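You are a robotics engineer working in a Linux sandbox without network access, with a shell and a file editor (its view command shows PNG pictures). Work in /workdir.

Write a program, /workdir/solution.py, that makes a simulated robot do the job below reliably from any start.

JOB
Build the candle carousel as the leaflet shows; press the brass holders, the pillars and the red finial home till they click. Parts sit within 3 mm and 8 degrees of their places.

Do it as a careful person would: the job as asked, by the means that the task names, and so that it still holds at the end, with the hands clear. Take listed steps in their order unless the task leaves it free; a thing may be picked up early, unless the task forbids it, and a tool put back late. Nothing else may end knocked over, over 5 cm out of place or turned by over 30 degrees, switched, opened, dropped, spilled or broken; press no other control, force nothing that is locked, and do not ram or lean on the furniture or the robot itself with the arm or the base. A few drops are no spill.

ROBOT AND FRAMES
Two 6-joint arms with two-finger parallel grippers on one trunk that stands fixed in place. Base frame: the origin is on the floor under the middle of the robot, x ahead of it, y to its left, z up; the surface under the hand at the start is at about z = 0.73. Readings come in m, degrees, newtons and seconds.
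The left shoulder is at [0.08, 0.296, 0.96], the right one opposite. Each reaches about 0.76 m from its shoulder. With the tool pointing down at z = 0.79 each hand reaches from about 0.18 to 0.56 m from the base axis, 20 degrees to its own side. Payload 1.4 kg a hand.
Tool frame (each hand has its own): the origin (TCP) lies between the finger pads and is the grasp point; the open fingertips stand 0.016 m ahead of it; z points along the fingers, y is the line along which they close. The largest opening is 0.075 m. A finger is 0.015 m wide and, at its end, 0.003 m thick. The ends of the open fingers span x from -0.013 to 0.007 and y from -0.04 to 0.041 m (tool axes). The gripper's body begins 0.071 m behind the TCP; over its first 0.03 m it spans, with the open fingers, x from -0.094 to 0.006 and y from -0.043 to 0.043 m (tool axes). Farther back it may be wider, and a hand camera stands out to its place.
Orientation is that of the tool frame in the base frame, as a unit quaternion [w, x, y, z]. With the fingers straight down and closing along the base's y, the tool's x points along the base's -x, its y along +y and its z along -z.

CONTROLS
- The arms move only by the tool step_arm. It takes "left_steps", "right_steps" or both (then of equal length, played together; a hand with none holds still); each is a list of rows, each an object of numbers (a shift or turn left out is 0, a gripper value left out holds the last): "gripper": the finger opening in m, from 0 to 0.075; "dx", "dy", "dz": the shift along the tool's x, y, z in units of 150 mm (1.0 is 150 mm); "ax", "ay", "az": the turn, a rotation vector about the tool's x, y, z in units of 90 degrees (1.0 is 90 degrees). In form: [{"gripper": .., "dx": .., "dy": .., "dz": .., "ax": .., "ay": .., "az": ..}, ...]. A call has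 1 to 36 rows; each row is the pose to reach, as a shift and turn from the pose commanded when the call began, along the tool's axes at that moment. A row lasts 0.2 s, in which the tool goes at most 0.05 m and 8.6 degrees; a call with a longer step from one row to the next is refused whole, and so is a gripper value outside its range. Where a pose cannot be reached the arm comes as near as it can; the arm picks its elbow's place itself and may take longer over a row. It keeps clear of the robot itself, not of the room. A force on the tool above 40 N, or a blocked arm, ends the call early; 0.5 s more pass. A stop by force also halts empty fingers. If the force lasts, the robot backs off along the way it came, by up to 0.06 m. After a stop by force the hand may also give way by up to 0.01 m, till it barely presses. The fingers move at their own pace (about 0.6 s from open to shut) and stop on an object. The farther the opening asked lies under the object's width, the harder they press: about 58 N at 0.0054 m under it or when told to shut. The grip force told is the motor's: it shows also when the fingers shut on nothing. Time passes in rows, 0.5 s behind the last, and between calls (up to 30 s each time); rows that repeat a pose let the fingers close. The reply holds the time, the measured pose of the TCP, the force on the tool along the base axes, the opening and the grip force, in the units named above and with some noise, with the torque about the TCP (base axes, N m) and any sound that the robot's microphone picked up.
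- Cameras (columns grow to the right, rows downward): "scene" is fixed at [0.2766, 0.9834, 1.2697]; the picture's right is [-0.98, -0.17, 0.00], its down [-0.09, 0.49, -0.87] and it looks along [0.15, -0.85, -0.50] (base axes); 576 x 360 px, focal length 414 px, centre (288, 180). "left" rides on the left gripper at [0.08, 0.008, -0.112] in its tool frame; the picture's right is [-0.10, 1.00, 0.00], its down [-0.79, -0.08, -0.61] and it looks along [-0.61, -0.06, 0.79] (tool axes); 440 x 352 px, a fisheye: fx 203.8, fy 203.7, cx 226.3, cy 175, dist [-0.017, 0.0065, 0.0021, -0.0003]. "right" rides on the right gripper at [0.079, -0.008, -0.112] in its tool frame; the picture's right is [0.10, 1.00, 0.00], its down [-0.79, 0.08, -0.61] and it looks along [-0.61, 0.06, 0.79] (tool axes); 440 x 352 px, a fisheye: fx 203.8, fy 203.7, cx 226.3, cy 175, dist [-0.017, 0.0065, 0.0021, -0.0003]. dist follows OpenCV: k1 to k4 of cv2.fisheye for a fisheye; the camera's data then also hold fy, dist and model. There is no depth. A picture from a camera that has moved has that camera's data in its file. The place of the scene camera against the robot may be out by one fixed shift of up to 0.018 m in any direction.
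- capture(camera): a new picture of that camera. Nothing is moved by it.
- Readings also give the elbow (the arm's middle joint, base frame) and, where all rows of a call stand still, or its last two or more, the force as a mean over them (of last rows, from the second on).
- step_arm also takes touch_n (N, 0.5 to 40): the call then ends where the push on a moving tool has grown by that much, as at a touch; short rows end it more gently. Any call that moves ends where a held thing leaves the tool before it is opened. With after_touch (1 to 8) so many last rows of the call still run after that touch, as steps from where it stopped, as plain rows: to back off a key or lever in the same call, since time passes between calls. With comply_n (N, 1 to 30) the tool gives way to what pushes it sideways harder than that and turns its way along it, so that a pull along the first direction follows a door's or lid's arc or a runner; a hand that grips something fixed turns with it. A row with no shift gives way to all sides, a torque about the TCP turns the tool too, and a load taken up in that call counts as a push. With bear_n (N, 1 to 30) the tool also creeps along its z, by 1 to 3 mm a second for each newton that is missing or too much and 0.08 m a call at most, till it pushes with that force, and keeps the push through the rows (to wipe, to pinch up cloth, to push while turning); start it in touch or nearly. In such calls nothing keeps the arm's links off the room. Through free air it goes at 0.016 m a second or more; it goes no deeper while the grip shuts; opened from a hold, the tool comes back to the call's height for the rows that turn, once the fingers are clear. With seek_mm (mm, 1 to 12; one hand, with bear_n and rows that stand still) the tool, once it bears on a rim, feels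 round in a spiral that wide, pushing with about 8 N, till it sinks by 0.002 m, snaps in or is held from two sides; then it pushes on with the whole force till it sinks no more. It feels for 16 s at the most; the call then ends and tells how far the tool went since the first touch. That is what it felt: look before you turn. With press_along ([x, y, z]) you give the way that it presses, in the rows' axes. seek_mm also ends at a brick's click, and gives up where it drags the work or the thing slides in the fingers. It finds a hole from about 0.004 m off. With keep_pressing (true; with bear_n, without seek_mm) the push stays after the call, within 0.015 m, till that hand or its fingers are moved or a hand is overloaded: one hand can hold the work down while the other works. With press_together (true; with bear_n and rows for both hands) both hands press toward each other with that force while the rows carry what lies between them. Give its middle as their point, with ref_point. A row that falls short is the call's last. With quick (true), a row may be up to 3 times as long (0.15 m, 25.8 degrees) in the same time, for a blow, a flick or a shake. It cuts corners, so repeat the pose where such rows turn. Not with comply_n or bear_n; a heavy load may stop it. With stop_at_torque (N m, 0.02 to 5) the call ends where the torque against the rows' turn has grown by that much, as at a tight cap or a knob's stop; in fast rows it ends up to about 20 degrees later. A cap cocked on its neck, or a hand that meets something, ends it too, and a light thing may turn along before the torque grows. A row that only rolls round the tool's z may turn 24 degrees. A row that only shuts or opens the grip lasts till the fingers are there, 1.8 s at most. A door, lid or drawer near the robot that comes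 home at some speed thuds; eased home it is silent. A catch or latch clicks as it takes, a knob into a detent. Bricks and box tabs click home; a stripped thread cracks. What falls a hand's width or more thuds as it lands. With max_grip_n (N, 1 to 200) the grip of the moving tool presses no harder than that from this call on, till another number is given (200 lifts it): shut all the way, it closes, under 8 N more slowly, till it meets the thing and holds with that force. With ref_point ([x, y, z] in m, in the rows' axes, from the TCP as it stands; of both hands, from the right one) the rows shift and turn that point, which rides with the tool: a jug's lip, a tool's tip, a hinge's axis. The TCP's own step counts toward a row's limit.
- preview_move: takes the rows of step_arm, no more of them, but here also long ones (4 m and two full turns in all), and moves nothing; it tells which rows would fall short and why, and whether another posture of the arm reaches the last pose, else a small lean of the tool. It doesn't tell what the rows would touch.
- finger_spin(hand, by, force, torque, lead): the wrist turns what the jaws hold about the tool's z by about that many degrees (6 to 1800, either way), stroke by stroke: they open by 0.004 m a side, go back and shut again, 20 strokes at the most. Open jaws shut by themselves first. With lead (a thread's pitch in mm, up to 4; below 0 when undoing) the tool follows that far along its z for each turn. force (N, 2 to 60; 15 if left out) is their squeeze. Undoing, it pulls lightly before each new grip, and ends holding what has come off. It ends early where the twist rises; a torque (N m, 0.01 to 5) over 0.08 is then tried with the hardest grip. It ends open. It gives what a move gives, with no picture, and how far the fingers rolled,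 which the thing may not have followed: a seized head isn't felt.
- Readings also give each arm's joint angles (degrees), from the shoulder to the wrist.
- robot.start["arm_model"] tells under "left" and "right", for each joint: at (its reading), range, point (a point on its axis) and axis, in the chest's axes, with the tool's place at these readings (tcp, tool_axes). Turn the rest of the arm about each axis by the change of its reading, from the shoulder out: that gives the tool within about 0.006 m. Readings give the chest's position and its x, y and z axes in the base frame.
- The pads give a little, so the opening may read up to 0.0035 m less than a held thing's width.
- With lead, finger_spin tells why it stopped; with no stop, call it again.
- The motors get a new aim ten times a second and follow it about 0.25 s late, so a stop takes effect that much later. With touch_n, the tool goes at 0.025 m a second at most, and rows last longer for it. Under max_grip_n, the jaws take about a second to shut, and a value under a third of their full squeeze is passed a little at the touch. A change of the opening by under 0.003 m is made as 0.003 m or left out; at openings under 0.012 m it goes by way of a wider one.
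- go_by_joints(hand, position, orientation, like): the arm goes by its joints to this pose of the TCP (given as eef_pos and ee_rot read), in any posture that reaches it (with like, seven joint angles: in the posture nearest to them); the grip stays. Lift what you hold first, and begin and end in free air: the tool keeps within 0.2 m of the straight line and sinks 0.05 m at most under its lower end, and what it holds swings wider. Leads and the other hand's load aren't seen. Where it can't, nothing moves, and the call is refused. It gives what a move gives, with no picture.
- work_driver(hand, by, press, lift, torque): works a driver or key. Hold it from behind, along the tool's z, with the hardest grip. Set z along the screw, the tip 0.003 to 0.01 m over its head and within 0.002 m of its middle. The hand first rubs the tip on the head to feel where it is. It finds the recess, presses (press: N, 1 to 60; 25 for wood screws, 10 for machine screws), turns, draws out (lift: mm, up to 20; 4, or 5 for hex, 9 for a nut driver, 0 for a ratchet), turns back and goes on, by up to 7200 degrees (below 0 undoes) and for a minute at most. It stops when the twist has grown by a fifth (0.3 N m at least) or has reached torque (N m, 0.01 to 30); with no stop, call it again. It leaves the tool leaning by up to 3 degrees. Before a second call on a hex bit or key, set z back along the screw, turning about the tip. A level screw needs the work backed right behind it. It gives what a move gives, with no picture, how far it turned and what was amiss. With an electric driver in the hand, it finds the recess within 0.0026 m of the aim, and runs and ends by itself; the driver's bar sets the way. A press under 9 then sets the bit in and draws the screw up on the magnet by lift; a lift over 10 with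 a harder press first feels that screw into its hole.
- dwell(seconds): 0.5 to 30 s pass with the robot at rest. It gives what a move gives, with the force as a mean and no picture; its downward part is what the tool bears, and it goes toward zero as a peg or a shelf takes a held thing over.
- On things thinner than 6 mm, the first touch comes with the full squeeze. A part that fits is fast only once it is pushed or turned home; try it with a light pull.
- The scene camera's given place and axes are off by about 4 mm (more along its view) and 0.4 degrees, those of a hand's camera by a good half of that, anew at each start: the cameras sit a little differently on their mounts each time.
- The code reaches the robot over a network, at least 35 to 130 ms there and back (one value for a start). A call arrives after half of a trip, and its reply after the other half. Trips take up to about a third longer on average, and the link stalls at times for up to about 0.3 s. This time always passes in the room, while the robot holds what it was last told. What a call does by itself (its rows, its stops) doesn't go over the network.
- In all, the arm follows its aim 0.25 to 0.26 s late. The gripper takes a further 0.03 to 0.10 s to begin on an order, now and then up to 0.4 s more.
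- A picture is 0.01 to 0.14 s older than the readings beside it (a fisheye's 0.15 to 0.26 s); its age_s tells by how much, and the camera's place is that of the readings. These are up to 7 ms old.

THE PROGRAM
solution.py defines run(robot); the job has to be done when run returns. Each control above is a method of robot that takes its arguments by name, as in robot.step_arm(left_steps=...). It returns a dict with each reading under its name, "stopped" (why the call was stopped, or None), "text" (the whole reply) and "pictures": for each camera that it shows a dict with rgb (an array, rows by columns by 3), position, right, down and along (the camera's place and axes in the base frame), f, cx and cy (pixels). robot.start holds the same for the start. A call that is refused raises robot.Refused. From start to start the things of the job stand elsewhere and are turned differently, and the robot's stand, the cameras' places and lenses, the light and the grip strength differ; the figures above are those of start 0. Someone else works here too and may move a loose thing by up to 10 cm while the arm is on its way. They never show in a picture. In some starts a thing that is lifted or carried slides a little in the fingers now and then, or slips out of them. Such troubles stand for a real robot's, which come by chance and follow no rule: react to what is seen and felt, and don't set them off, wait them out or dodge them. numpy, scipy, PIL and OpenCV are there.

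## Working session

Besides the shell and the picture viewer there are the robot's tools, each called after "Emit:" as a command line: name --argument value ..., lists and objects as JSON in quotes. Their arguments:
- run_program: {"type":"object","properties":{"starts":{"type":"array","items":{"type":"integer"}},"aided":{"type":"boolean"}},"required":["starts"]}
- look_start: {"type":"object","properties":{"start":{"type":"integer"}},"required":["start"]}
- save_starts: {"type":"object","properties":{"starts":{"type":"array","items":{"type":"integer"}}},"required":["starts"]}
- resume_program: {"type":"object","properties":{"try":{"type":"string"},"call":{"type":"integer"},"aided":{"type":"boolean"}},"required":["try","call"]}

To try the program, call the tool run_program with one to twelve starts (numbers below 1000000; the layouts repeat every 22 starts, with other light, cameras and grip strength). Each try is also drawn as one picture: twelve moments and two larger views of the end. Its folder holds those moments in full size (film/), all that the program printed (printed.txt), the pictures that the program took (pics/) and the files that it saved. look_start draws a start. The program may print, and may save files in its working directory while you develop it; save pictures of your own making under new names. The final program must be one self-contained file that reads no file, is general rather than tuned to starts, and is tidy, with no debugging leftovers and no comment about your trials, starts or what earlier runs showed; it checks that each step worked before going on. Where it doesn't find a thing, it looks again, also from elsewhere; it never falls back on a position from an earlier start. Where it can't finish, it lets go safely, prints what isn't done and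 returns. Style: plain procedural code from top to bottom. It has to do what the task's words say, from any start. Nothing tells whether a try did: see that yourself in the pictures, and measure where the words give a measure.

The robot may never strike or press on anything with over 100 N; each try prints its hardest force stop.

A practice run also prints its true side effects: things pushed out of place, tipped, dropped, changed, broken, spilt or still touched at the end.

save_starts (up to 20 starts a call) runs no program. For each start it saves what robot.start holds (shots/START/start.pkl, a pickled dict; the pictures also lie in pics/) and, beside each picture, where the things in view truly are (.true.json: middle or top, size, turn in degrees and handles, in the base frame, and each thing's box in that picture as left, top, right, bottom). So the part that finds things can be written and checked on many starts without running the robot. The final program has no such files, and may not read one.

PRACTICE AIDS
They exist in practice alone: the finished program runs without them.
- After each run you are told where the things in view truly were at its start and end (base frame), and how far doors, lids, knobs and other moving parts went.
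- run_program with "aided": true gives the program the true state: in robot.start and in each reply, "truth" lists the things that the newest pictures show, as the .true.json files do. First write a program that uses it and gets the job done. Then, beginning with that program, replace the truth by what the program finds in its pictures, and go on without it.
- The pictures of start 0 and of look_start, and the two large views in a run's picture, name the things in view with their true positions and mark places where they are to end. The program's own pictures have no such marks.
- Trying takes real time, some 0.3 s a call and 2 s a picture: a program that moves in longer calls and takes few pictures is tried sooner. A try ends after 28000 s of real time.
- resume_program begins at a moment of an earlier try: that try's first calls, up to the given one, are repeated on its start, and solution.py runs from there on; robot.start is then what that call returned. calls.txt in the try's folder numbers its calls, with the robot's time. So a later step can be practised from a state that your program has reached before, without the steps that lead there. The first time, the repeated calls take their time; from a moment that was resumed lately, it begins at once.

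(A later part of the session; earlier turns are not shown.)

View /workdir/tmp/a.png

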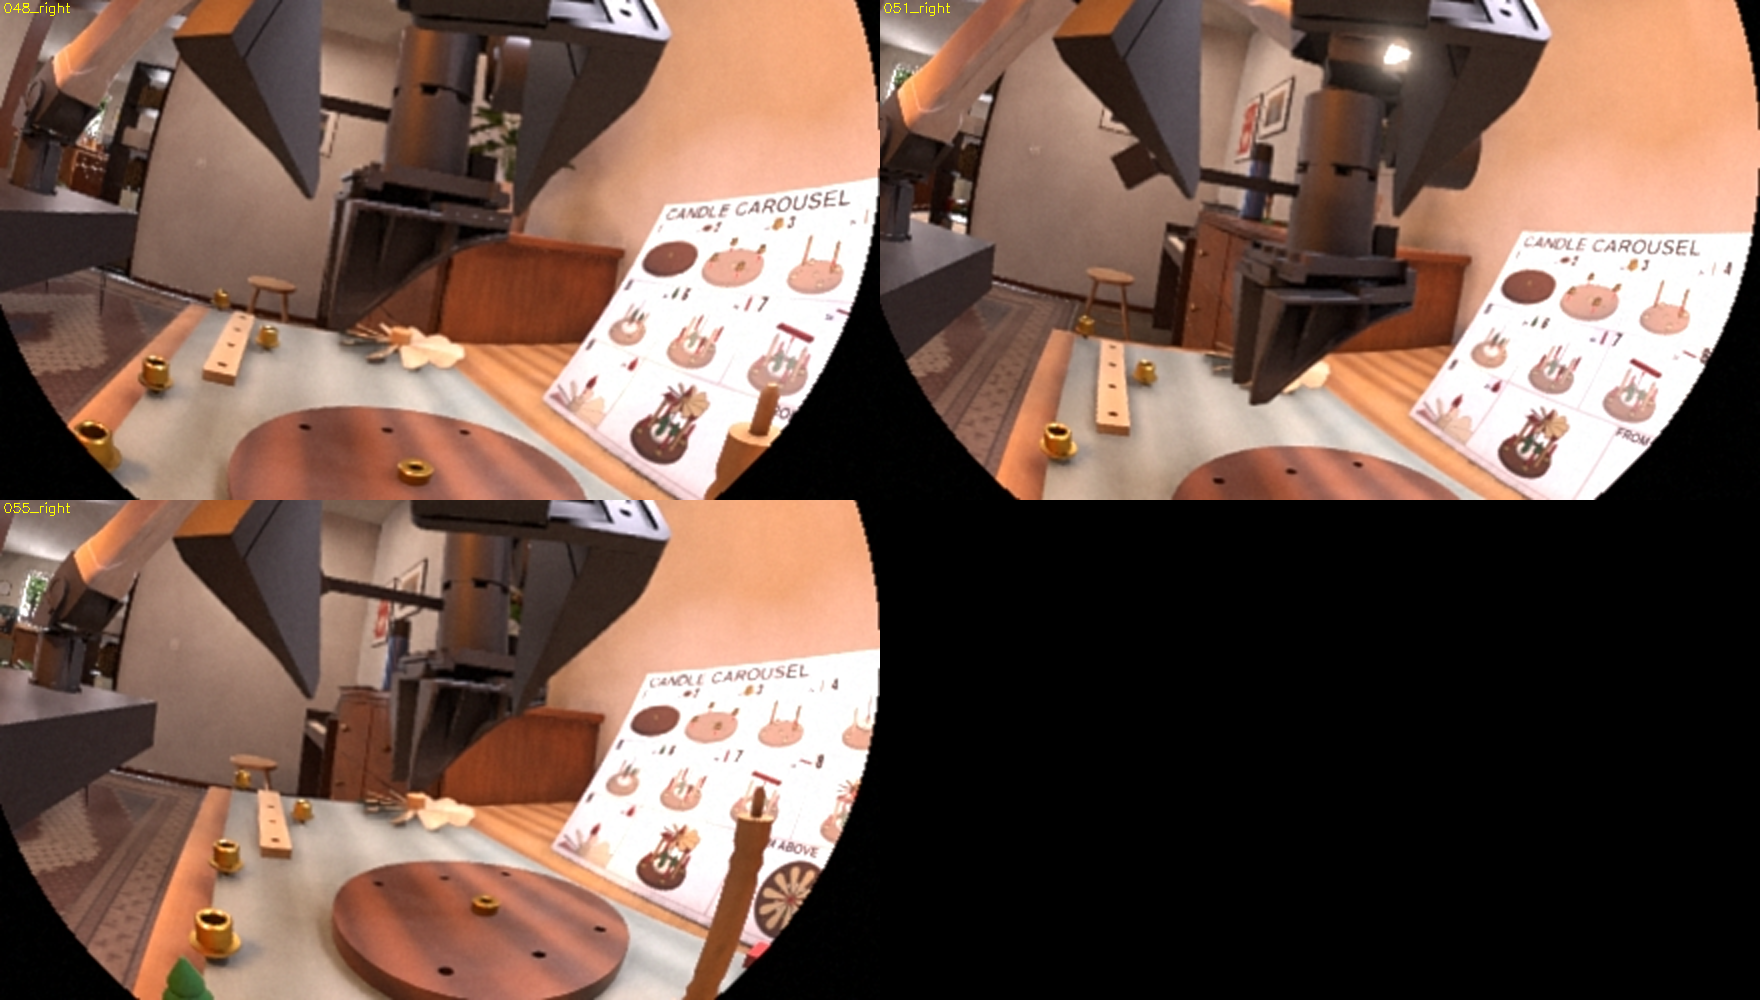

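```bash
cd /workdir; ls; wc -l dev/*.py; ls runs
```

```text
dev
pics
runs
shots
solution.py
start0
tmp
   39 dev/ba.py
   32 dev/cam.py
   46 dev/ex.py
   40 dev/kin.py
   20 dev/kitp.py
  167 dev/vis.py
  344 total
002_start1
004_start0
005_start6
006_start6
007_start6
008_start6
```

```bash
cd /workdir; cat dev/kin.py dev/cam.py dev/ex.py
```

```text
import numpy as np
from scipy.spatial.transform import Rotation as Rot
def rx(a): c,s=np.cos(a),np.sin(a); return np.array([[1,0,0],[0,c,-s],[0,s,c]])
def ry(a): c,s=np.cos(a),np.sin(a); return np.array([[c,0,s],[0,1,0],[-s,0,c]])
def rz(a): c,s=np.cos(a),np.sin(a); return np.array([[c,-s,0],[s,c,0],[0,0,1]])
def quat(R):
    q=Rot.from_matrix(R).as_quat(); return [float(q[3]),float(q[0]),float(q[1]),float(q[2])]
def mat(q): return Rot.from_quat([q[1],q[2],q[3],q[0]]).as_matrix()
DOWN=np.diag([-1.,1,-1])
def ori(yaw=0,pitch=0): return rz(np.radians(yaw))@ry(-np.radians(pitch))@DOWN
SIDE={'left':1,'right':-1}
LO=np.radians([-148,-88,2,-88,-88,-118.]);HI=np.radians([173,118,175,88,88,118.])
L1,L2,A2=0.264,np.hypot(.06,.245),np.arctan2(-.06,.245)
def joints(h,r):
    a=np.radians(r[h+'_joint angles']); s=-SIDE[h]
    return np.array([s*a[0],a[1],a[3],a[4],s*(a[5]-np.pi/2),s*a[6]])
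def chain(h,q):
    o=np.array([.06,.3*SIDE[h],.96]);R=rz(q[0]);P=[o];A=[R[:,2]]
    o=o+R@[.02,0,0];P.append(o);A.append(R[:,1]);R=R@ry(q[1])
    o=o+R@[0,0,.264];P.append(o);A.append(R[:,1]);R=R@ry(q[2])
    o=o+R@[-.06,0,.245];P.append(o);A.append(R[:,1]);R=R@ry(q[3])
    o=o+R@[0,0,.074];P.append(o);A.append(R[:,0]);R=R@rx(q[4])
    P.append(o);A.append(R[:,2]);R=R@rz(q[5])
    return o+R@[.044,0,.1663],R,np.array(P),np.array(A)
def fk(h,q): return chain(h,q)[:2]
def ik(h,p,R):
    w=p-R@[.044,0,.1663]-[.06,.3*SIDE[h],.96]
    q1=np.arctan2(w[1],w[0]); M=rz(-q1)@R
    q5=np.arcsin(np.clip(-M[1,2],-1,1)); phi=np.arctan2(M[0,2],M[2,2]); q6=np.arctan2(M[1,0],M[1,1])
    if phi<-np.pi/2: phi+=2*np.pi
    x=np.hypot(w[0],w[1])-.02-.074*np.sin(phi); z=w[2]-.074*np.cos(phi)
    c=(x*x+z*z-L1*L1-L2*L2)/(2*L1*L2)
    if abs(c)>1: return None
    e=np.arccos(c); q2=np.arctan2(x,z)-np.arctan2(L2*np.sin(e),L1+L2*np.cos(e)); q3=e-A2
    return np.array([q1,q2,q3,phi-q2-q3,q5,q6])
def margin(h,p,R):
    q=ik(h,p,R)
    if q is None: return -1
    lo=LO.copy(); lo[2]=np.radians(25)
    return np.degrees(min((q-lo).min(),(HI-q).min()))
import numpy as np, cv2
def cam_pose(pic):
    M=np.array([pic['right'],pic['down'],pic['along']],float).T
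    u,_,v=np.linalg.svd(M); return np.array(pic['position'],float),u@v
def project(pic,c,R,X):
    Y=(X-c)@R
    if 'dist' not in pic: return np.stack([pic['f']*Y[...,0]/Y[...,2]+pic['cx']-.5,pic['f']*Y[...,1]/Y[...,2]+pic['cy']-.5],-1)
    r=np.hypot(Y[...,0],Y[...,1])+1e-12; t=np.arctan2(r,Y[...,2]); k=pic['dist']; t2=t*t
    s=t*(1+t2*(k[0]+t2*(k[1]+t2*(k[2]+t2*k[3]))))/r
    return np.stack([pic['f']*s*Y[...,0]+pic['cx'],pic['fy']*s*Y[...,1]+pic['cy']],-1)
def rays(pic,R,uv):
    uv=np.asarray(uv,float)
    x=(uv[...,0]-pic['cx'])/pic['f']; y=(uv[...,1]-pic['cy'])/pic['fy']; d=np.hypot(x,y)+1e-12; t=d.copy(); k=pic['dist']
    for _ in range(6): t2=t*t; t=d/(1+t2*(k[0]+t2*(k[1]+t2*(k[2]+t2*k[3]))))
    return np.stack([x/d*np.sin(t),y/d*np.sin(t),np.cos(t)],-1)@R.T
def on_plane(pic,c,R,uv,z):
    d=rays(pic,R,uv); return c+d*((z-c[2])/d[...,2])[...,None]
def topview(pic,c,R,z,x0,x1,y0,y1,res):
    xs=np.arange(x1,x0,-res); ys=np.arange(y1,y0,-res)
    X=np.stack(np.broadcast_arrays(xs[:,None],ys[None,:],z),-1)
    uv=project(pic,c,R,X).astype(np.float32)
    return cv2.remap(pic['rgb'],uv[...,0],uv[...,1],cv2.INTER_CUBIC)
def blobs(rgb):
    g=np.log(rgb.astype(np.float32).mean(2)+12)
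    best=None
    for s in (1.2,1.8,2.7,4):
        b=cv2.GaussianBlur(g,(0,0),s)
        xx=cv2.Sobel(b,-1,2,0)/4;yy=cv2.Sobel(b,-1,0,2)/4;xy=cv2.Sobel(b,-1,1,1)/4
        m=(xx*yy-xy*xy)*(xx+yy>0); m=np.sqrt(np.maximum(m,0))*s*s
        best=m if best is None else np.maximum(best,m)
    pk=(best==cv2.dilate(best,np.ones((7,7))))&(best>0.07)
    y,x=np.nonzero(pk); return np.stack([x,y],1).astype(float),best[y,x]
import sys,pickle,time; sys.path.insert(0,'/workdir/dev')
from kin import *
class Ex:
    def __init__(s,robot):
        s.robot=robot; s.log=[]; s.r=robot.start; s.cmd={h:(np.array(s.r[h+'_eef_pos']),mat(s.r[h+'_ee_rot'])) for h in SIDE}; s.n=0
    def go(s,h,p,R,settle=True):
        p=np.array(p,float)
        if margin(h,p,R)<1: print('unreachable',h,p); return False
        try: s.r=s.robot.go_by_joints(hand=h,position=[float(x) for x in p],orientation=quat(R))
        except s.robot.Refused as e: print('refused',h,p,e); return False
        s.cmd[h]=(p,R)
        if s.r['stopped']: print('stopped',s.r['stopped'])
        if settle: s.r=s.robot.dwell(seconds=0.6)
        return True
    def rows(s,h,poses,g=None):
        p0,R0=s.cmd[h]; out=[]
        for p,R in poses:
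            d=R0.T@(p-p0)/.15; a=Rot.from_matrix(R0.T@R).as_rotvec()/(np.pi/2)
            row=dict(dx=float(d[0]),dy=float(d[1]),dz=float(d[2]),ax=float(a[0]),ay=float(a[1]),az=float(a[2]))
            if g is not None: row['gripper']=g
            out.append(row)
        return out
    def line(s,h,p,R=None,step=.03,g=None,hold=0,**kw):
        p0,R0=s.cmd[h]; p=np.array(p,float); R=R0 if R is None else R
        v=Rot.from_matrix(R0.T@R).as_rotvec()
        n=int(max(1,np.ceil(np.linalg.norm(p-p0)/step),np.ceil(np.degrees(np.linalg.norm(v))/7)))
        poses=[(p0+(p-p0)*k/n,R0@Rot.from_rotvec(v*k/n).as_matrix()) for k in range(1,n+1)]+[(p,R)]*hold
        s.r=s.robot.step_arm(**{h+'_steps':s.rows(h,poses,g)},**kw); s.cmd[h]=(p,R)
        if s.r['stopped']: print('stopped',s.r['stopped'])
        return s.r
    def pose(s,h): return np.array(s.r[h+'_eef_pos']),mat(s.r[h+'_ee_rot'])
    def cap(s,h,tag=''):
        c=s.robot.capture(camera=h)
        s.log.append(dict(h=h,tag=tag,pic=c['pictures'][h],r={k:v for k,v in s.r.items() if k not in('pictures','text')},cmd=dict(s.cmd),truth=c.get('truth')))
        return c['pictures'][h]
    def save(s): pickle.dump(s.log,open('log.pkl','wb'))
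def radial(h,p): return np.degrees(np.arctan2(p[1]-.3*SIDE[h],p[0]-.06))
def precise(h,r):
    q=joints(h,r); p=np.array(r[h+'_eef_pos']); Rr=mat(r[h+'_ee_rot']); p0,R0,O,A=chain(h,q)
    J=np.vstack([np.cross(A,p0-O).T/1e-4,A.T/8e-4,np.eye(6)/6e-4])
    return q+np.linalg.lstsq(J,np.r_[(p-p0)/1e-4,Rot.from_matrix(Rr@R0.T).as_rotvec()/8e-4,np.zeros(6)],rcond=None)[0]
def play(e,h,qs,g=None,**kw):
    poses=[fk(h,q) for q in qs]
    e.r=e.robot.step_arm(**{h+'_steps':e.rows(h,poses,g)},**kw); e.cmd[h]=poses[-1]
    if e.r['stopped']: print('stopped',e.r['stopped'])
    return precise(h,e.r)
```

```bash
cd /workdir; cat dev/vis.py dev/kitp.py; cat solution.py
```

```text
import numpy as np, cv2
from scipy.spatial.transform import Rotation as Rot
from cam import *
UP=np.array([0,0,1.])
def unit(v): return v/(np.linalg.norm(v,axis=-1,keepdims=True)+1e-12)
def turn(v): return Rot.from_rotvec(v).as_matrix()
def rotvec(R): return Rot.from_matrix(R).as_rotvec()
def frame(a):
    a=unit(np.asarray(a,float)); x=unit(np.cross([0,1,0] if abs(a[1])<.9 else [0,0,1],a)); return np.stack([x,np.cross(a,x),a],1)
# log chroma (red/green, green/blue) and log brightness of the materials
COLOUR={'mat':(0,0,0),'table':(.5,.55,-.2),'base':(.55,.2,-.6),'rack':(.28,.3,.1),'pillar':(.45,.6,-.2),'brass':(.45,1.2,-.6),'red':(1.3,.1,-.5),
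        'green':(-.5,.7,-.9),'white':(.06,0,.4),'steel':(.2,.1,-.3),'hole':(.5,.3,-2),'fan':(.28,.3,0),'hub':(.45,.5,-.2),'room':(.3,.3,-.5)}
def lathe(name,col,prof,o,axis=UP,holes=(),R=None):
    P=np.array(prof,float)/1000
    return dict(name=name,col=col,prof=P,o=np.array(o,float),R=frame(axis) if R is None else R,holes=np.array(holes,float).reshape(-1,4)/1000,
                mid=np.array([0,0,(P[:,1].min()+P[:,1].max())/2]),rad=np.hypot(P[:,0].max(),np.ptp(P[:,1])/2))
def box(name,col,size,o,holes=(),R=None):
    s=np.array(size,float)/1000
    return dict(name=name,col=col,size=s,o=np.array(o,float),R=np.eye(3) if R is None else R,holes=np.array(holes,float).reshape(-1,4)/1000,mid=np.array([0,0,s[2]/2]),rad=np.linalg.norm(s)/2)
def hit(b,c,D):
    """Distance along the unit rays D from c at which they enter the body."""
    t=np.full(len(D),np.inf); m=b['o']+b['R']@b['mid']-c
    near=np.nonzero(m@m-np.maximum(D@m,0)**2<b['rad']**2)[0]
    if not len(near): return t
    e=(c-b['o'])@b['R']; d=D[near]@b['R']
    with np.errstate(all='ignore'):
        if 'size' in b:
            t0=(b['mid']-b['size']/2-e)/d; t1=(b['mid']+b['size']/2-e)/d
            lo=np.minimum(t0,t1).max(1); t[near]=np.where((lo<np.maximum(t0,t1).min(1))&(lo>0),lo,np.inf); return t
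        r0,z0=b['prof'][:-1].T; dr,dz=np.diff(b['prof'],axis=0).T; dx,dy,dw=d.T[:,:,None]
        flat=np.abs(dz)<1e-6; k=dr/np.where(flat,1,dz); q=r0+k*(e[2]-z0)
        A=dx*dx+dy*dy-(k*dw)**2; B=e[0]*dx+e[1]*dy-q*k*dw; C=e[0]**2+e[1]**2-q*q
        s=np.where(flat,(z0-e[2])/dw,(-B-np.sign(dz)*np.sqrt(B*B-A*C))/A)
        f=np.where(flat,(np.hypot(e[0]+s*dx,e[1]+s*dy)-r0)/dr,(e[2]+s*dw-z0)/dz)
        t[near]=np.where((f>=0)&(f<=1)&(s>0),s,np.inf).min(1)
    return t
def cast(scene,c,D):
    T=np.stack([hit(b,c,D) for b in scene]); t=T.min(0); return t,np.where(np.isfinite(t),T.argmin(0),-1)
def outline(b,c,step):
    """Points on the body's edges as seen from c: place, tangent, outward direction, kind (0 outline, 1 crease, 2 hole)."""
    e=(c-b['o'])@b['R']; out=[]
    def add(X,T,M,kind): out.append(np.column_stack([X,np.broadcast_to(T,X.shape),np.broadcast_to(M,X.shape),np.broadcast_to(kind,len(X))]))
    def ring(r):
        n=max(8,int(2*np.pi*r/step)); a=np.arctan2(e[1],e[0])+(np.arange(n)+.5)*2*np.pi/n
        return np.stack([np.cos(a),np.sin(a),0*a],1),np.stack([-np.sin(a),np.cos(a),0*a],1)
    def along(L): n=max(1,int(L/step)); return ((np.arange(n)+.5)/n)[:,None]
    if 'size' in b:
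        I=np.eye(3); h=b['size']/2
        for i in range(3):
            j,k=(i+1)%3,(i+2)%3
            for sj in(-1,1):
                for sk in(-1,1):
                    p=b['mid']+sj*h[j]*I[j]+sk*h[k]*I[k]; f=int(sj*(e-p)[j]>0)+int(sk*(e-p)[k]>0)
                    if f: add(p+(2*along(2*h[i])-1)*h[i]*I[i],I[i],(sj*I[j]+sk*I[k])*.7,f-1)
    else:
        P=b['prof']; d=np.diff(P,axis=0); L=np.hypot(*d.T); N=np.stack([d[:,1],-d[:,0]],1)/L[:,None]; rho=np.hypot(e[0],e[1])+1e-9
        for i in range(len(d)):
            r,z=P[i]
            if i and r>0:
                U,T=ring(r); v=np.stack([U@e-r,np.full(len(U),e[2]-z)],1); f0=v@N[i-1]>0; f1=v@N[i]>0; m=unit(N[i-1]+N[i])
                sil=(f0!=f1)&(d[i-1,0]*d[i,1]>d[i-1,1]*d[i,0]); keep=sil|(f0&f1&(N[i-1]@N[i]<.5))
                add((r*U+z*UP)[keep],T[keep],(m[0]*U+m[1]*UP)[keep],1-sil[keep])
            if N[i,0]>1e-3:
                co=(N[i,0]*r-N[i,1]*(e[2]-z))/(N[i,0]*rho)
                if abs(co)<1 and L[i]>.5*step:
                    S=P[i]+along(L[i])*d[i]
                    for s in(-1,1):
                        a=np.arctan2(e[1],e[0])+s*np.arccos(co); U=np.array([np.cos(a),np.sin(a),0])
                        add(S[:,:1]*U+S[:,1:]*UP,(d[i,0]*U+d[i,1]*UP)/L[i],N[i,0]*U+N[i,1]*UP,0)
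    for x,y,z,r in b['holes']:
        if e[2]>z: U,T=ring(r); add(r*U+[x,y,z],T,U+.5*UP*0,2)
    A=np.vstack(out); R=b['R'].T
    return A[:,:3]@R+b['o'],A[:,3:6]@R,A[:,6:9]@R,A[:,9].astype(int)
def prepare(pic,opening):
    v=dict(pic); v['c'],v['R']=cam_pose(pic); v['rgb']=np.ascontiguousarray(pic['rgb'][...,:3])
    v['img']=v['rgb'].astype(np.float32); l=np.log(cv2.GaussianBlur(v['img'],(0,0),.6)+10)
    v['feat']=np.dstack([l[...,0]-l[...,1],l[...,1]-l[...,2],l.mean(2)])
    return v
def hand_mask(v,c,R,opening):
    """c, R: the camera in the tool's frame."""
    H,W=v['img'].shape[:2]; y,x=np.mgrid[:H,:W]
    m=((np.hypot(x-v['cx'],y-v['cy'])<208)&(x>2)&(x<W-3)&(y>2)&(y<225)).astype(np.uint8)
    for s in(-1,1):
        g=opening/2
        pts=np.array([[x,s*y,z] for x,y,z in[(.008,g-.001,.018),(.008,g+.004,.018),(-.013,g-.001,.018),(-.013,g+.004,.018),(.008,g-.001,-.07),(.008,g+.034,-.06),(-.06,g-.001,-.07)]])
        cv2.fillConvexPoly(m,cv2.convexHull(project(v,c,R,pts).round().astype(np.int32)),0)
    return cv2.erode(m,np.ones((5,5),np.uint8))
def lookup(img,uv):
    sh=uv.shape[:-1]; a=uv.reshape(sh[0],-1,2).astype(np.float32)
    return cv2.remap(img,a,None,cv2.INTER_LINEAR,borderMode=cv2.BORDER_REPLICATE).reshape(sh+img.shape[2:])
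def edges(v,scene,which,px=3.):
    """The visible edge points of the bodies `which`, with the colour step expected across each."""
    c,R=v['c'],v['R']; parts=[]
    for i in which:
        b=scene[i]; step=px*max(np.linalg.norm(b['o']+b['R']@b['mid']-c),.1)/v['f']*b.get('coarse',1)
        X,T,M,K=outline(b,c,step); parts.append((X,T,M,K,np.full(len(X),i),np.arange(len(X)),np.full(len(X),step)))
    X,T,M,K,B,I,S=[np.concatenate(a) for a in zip(*parts)]
    uv=project(v,c,R,X); H,W=v['mask'].shape
    keep=np.nonzero((uv[:,0]>0)&(uv[:,0]<W-1)&(uv[:,1]>0)&(uv[:,1]<H-1)&((X-c)@R[:,2]>0))[0]
    keep=keep[v['mask'][uv[keep,1].round().astype(int),uv[keep,0].round().astype(int)]>0]
    X,T,M,K,B,I,S=[a[keep] for a in(X,T,M,K,B,I,S)]
    dist=np.linalg.norm(X-c,axis=1); side=unit(np.cross(X-c,T)); side*=np.where((side*M).sum(1)<0,-1,1)[:,None]
    t,who=cast(scene,c,unit(X+side*(dist/v['f']*.3)[:,None]*(K==0)[:,None]-c))
    keep=t>dist-.001
    col=np.array([COLOUR[b['col']] for b in scene]+[COLOUR['room']],float)
    want=col[who]-col[B]; want[K==1]=0; want[K==2]=(0,0,2)
    return dict(X=X[keep],side=side[keep],kind=K[keep],body=B[keep],behind=who[keep],want=want[keep],idx=I[keep],step=S[keep])
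def geometry(v,e):
    """Pixel, pixel normal, and the shift along that normal for a shift of the point."""
    X=e['X']; uv=project(v,v['c'],v['R'],X)
    J=(project(v,v['c'],v['R'],X[:,None]+1e-5*np.eye(3))-uv[:,None])/1e-5
    t=np.einsum('ni,nij->nj',np.cross(e['side'],unit(X-v['c'])),J); n=unit(t[:,::-1]*[1,-1])
    g=np.einsum('nij,nj->ni',J,n); s=np.sign((g*e['side']).sum(1))[:,None]
    return uv,n*s,g*s
def strength(dF,want):
    """How much a colour step dF (last axis) looks like the expected one, 0..1."""
    w=want*[1,1,.35]; size=np.linalg.norm(w,axis=-1); d=dF*[1,1,.5]
    signed=(d*w).sum(-1)/(size+1e-6); plain=np.linalg.norm(d,axis=-1)*.6
    s=np.where(size>.2,np.maximum(signed,.35*plain),plain); return s*s/(s*s+.07**2+(.15*size)**2),s
def search(v,e,uv,n,sigma):
    """The offset along each normal of the edge that fits best, and its weight."""
    K=int(np.ceil(2.5*np.max(sigma)))+3; d=np.arange(-2*K,2*K+1)*.5
    P=uv[:,None]+d[:,None]*n[:,None]; t=(n[:,::-1]*[1,-1])[:,None]*.8
    F=(lookup(v['feat'],P+t)+lookup(v['feat'],P-t))/2; C=lookup(v['img'],P+t)+lookup(v['img'],P-t)+lookup(v['img'],P)
    q,_=strength(F[:,4:]-F[:,:-4],e['want'][:,None]); d=d[2:-2]
    G=np.linalg.norm(C[:,4:]-C[:,:-4]+C[:,3:-1]-C[:,1:-3],axis=2)
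    peak=np.zeros(G.shape,bool); peak[:,1:-1]=(G[:,1:-1]>=G[:,:-2])&(G[:,1:-1]>G[:,2:])
    q=q*peak*(lookup(v['mask'],P[:,2:-2])>0)
    k=np.clip((q*np.exp(-.5*(d/np.reshape(sigma,(-1,1)))**2)).argmax(1),1,len(d)-2); r=np.arange(len(k))
    a,b,c=G[r,k-1],G[r,k],G[r,k+1]
    return d[k]+.5*np.clip(.5*(a-c)/(a-2*b+c-1e-6),-.5,.5),q[r,k]
def twist(g,X,o): return np.hstack([g,np.cross(X-o,g)])
def moved(c,R,x): return c+x[:3],turn(x[3:])@R
def coarse(v,e,cov,rng,n=3000):
    """The best of many camera poses drawn from the prior."""
    uv,nrm,g=geometry(v,e); use=np.nonzero(np.linalg.norm(e['want']*[1,1,.35],axis=1)>.2)[0]; use=rng.permutation(use)[:400]
    X=e['X'][use]; uv=uv[use]; nrm=nrm[use]; want=e['want'][use]
    J=np.stack([(project(v,*moved(v['c'],v['R'],1e-5*x),X)-uv)/1e-5 for x in np.eye(6)]).reshape(6,-1)
    Lc=np.linalg.cholesky(cov); z=rng.standard_normal((n,6)); z[0]=0
    for gap,shrink in((4,.35),(3,.18),(2,.08),(1.5,0)):
        F=cv2.GaussianBlur(v['feat'],(0,0),gap*.5); P=uv+(z@Lc.T@J).reshape(len(z),-1,2)
        q,_=strength(lookup(F,P+gap*nrm)-lookup(F,P-gap*nrm),want); ok=lookup(v['mask'],P)>0
        s=np.where(ok,q,.3).mean(1)-.002*(z*z).sum(1); best=z[np.argsort(-s)[:20]]
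        z=np.repeat(best,30,0)+shrink*rng.standard_normal((600,6)); z[:20]=best
    return Lc@best[0]
def locate(v,scene,which,cov,rng,wide=True):
    c0,R0=v['c'].copy(),v['R'].copy(); W=np.linalg.inv(cov)
    if wide: v['c'],v['R']=moved(c0,R0,coarse(v,edges(v,scene,which,4),cov,rng))
    for sigma in(4,2.5,1.5,1):
        e=edges(v,scene,which)
        for _ in range(2):
            uv,n,g=geometry(v,e); d,q=search(v,e,uv,n,sigma); J=-twist(g,e['X'],v['c'])
            x0=np.r_[v['c']-c0,rotvec(v['R']@R0.T)]; x=np.zeros(6)
            for _ in range(4):
                w=q/(1+((d-J@x)/(.4*sigma))**2)/(.5*sigma)**2*.25
                H=J.T@(w[:,None]*J)+W; x=np.linalg.solve(H,J.T@(w*d)-W@x0)
            v['c'],v['R']=moved(v['c'],v['R'],x)
    v['fit']=np.mean(q*(np.abs(d-J@x)<1)); v['cov']=np.linalg.inv(H); v['n']=len(d)
    return e,d-J@x,q
def draw(v,e,d=None,q=None,k=2,rot=True):
    im=cv2.resize(v['rgb'][...,::-1],None,fx=k,fy=k,interpolation=cv2.INTER_CUBIC); uv=project(v,v['c'],v['R'],e['X'])
    for i,p in enumerate(uv):
        col=(0,255,0) if d is None or (abs(d[i])<.7 and q[i]>.3) else (0,255,255) if q[i]>.3 else (255,0,255)
        x,y=np.round((p+.5)*k-.5).astype(int)
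        if 0<=y<im.shape[0] and 0<=x<im.shape[1]: im[y,x]=col
        if k<3: im[y:y+2,x:x+2]=col
    return im[:250*k][::-1,::-1].copy() if rot else im
from vis import *
PAR=dict(matx0=-190,matx1=150,maty0=-400,maty1=400,math=12,baser=107.6,baseh=20,basez=2.6,hr=61,pr=66,holer=4.2,pholer=4.2,bearr=9.8,bearh=29.7,
 hrx=-135,hry=260,hrl=220,hrw=30,hrh=12,hrr=4.7,frx=-70,fry=-230,frl=160,frw=30,frh=12,frr=3.25,crx=-145,cry=-260,crl=220,crw=30,crh=15,
 prx=25,pry=-197.5,prl=105,prw=30,prh=14,tsw=60,tsh=20,cbx=118,cby=-240,cbz=12.5,cbh=10.3,cbw=24,cbr=3.1,cbr2=4.1,tablex=-215,tabley=420)
def kit(B,P=PAR,full=True):
    p=type('P',(),P); at=lambda x,y,z=0:np.array([B[0]+x/1000,B[1]+y/1000,.742+z/1000])
    S=[box('mat','mat',(p.matx1-p.matx0,p.maty1-p.maty0,p.math),at((p.matx0+p.matx1)/2,(p.maty0+p.maty1)/2,-p.math)),
       lathe('base','base',[(0,p.basez),(p.baser,p.basez),(p.baser,p.baseh),(0,p.baseh)],at(0,0),holes=[(a*p.hr,b*p.hr,p.baseh,p.holer) for a in(-1,1) for b in(-1,1)]+[(0,b*p.pr,p.baseh,p.pholer) for b in(-1,1)]),
       lathe('bearing','brass',[(0,p.baseh-1),(p.bearr,p.baseh-1),(p.bearr,p.bearh),(0,p.bearh)],at(0,0)),
       box('holder rack','rack',(p.hrw,p.hrl,p.hrh),at(p.hrx,p.hry),[(0,y,p.hrh,p.hrr) for y in(-90,-30,30,90)]),
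       box('fir rack','rack',(p.frw,p.frl,p.frh),at(p.frx,p.fry),[(0,y,p.frh,p.frr) for y in(-60,0,60)]),
       box('candle rack','rack',(p.crw,p.crl,p.crh),at(p.crx,p.cry)),
       box('pillar rack','rack',(p.prw,p.prl,p.prh),at(p.prx,p.pry)),
       box('stand','rack',(p.tsw,p.tsw,p.tsh),at(25,-330)),
       box('crossbar','red',(p.cbw,160,p.cbh),at(p.cbx,p.cby,p.cbz),[(0,-p.pr,p.cbh,p.cbr),(0,0,p.cbh,p.cbr2),(0,p.pr,p.cbh,p.cbr)])]
    S[0]['coarse']=2
    S+=[lathe('candle','red',[(0,0),(7,0),(7,53),(1.5,61),(0,61)],at(-145,y)) for y in(-170,-230,-290,-350)]
    S+=[lathe('pillar','pillar',[(0,0),(3.7,0),(3.7,12),(8.5,12),(8.5,128),(3,128),(3,138),(0,140)],at(25,y,3)) for y in(-165,-230)]
    S+=[box('table','table',(800,1100,30),at(p.tablex+400,p.tabley-550,-42))]
    return S
import sys; sys.path.insert(0,'/workdir/dev')
from ex import *
np.set_printoptions(precision=2,suppress=True,linewidth=200)
def run(robot):
    e=Ex(robot); h='left'; D=np.degrees; rad=np.radians; rng=np.random.default_rng(0)
    p=np.array([.50,.13,.83]); R=ori(radial(h,p),30); e.go(h,p,R)
    q0=precise(h,e.r); q=play(e,h,[q0,q0])
    for name,A,n,lo in [('wrist',[0,0,0,3.6,2.3,0],12,.45),('all',[1.2,3.6,2.4,3.4,2.2,1.6],16,.4)]:
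        A=rad(A)
        for k in range(7):
            t=q0+rad(rng.uniform(-.7,.7,6))*(A>0)
            q=play(e,h,[t]+[t+A*(-1)**i*(1-(1-lo)*i/(n-1)) for i in range(n)]+[t,t],quick=True)
            print(name,D(t-q0),'err',D(q-t),(fk(h,q)[0]-fk(h,t)[0])*1000); e.cap(h,name)
    # side views of the left gripper
    e.go(h,[.42,.12,.86],ori(0,0)); e.line(h,*e.cmd[h],g=.03,hold=2)
    e.go('right',[.36,-.1,1.0],ori(60,40)); 
    for p,y,t in [([.42,.0,.93],70,65),([.38,.0,.97],60,60),([.36,-.03,.92],65,62)]:
        if e.go('right',p,ori(y,t)): e.cap('right','side')
    e.go('right',[0.3,-0.35,1.02],ori(0,20))
    # push the base
    R=ori(0,0); e.line(h,[.44,.22,.83],R,g=0); e.line(h,[.46,.205,.768],R,step=.01); e.cap(h,'push')
    for y in [.19,.17,.155]:
        e.line(h,[.46,y,.768],R,step=.005,hold=1); print(e.r['left_eef_pos'],e.r['left_wrist_force']); e.cap(h,'push')
    e.line(h,[.46,.21,.768]); e.line(h,[.44,.22,.86]); e.cap(h,'push')
    e.save()
```

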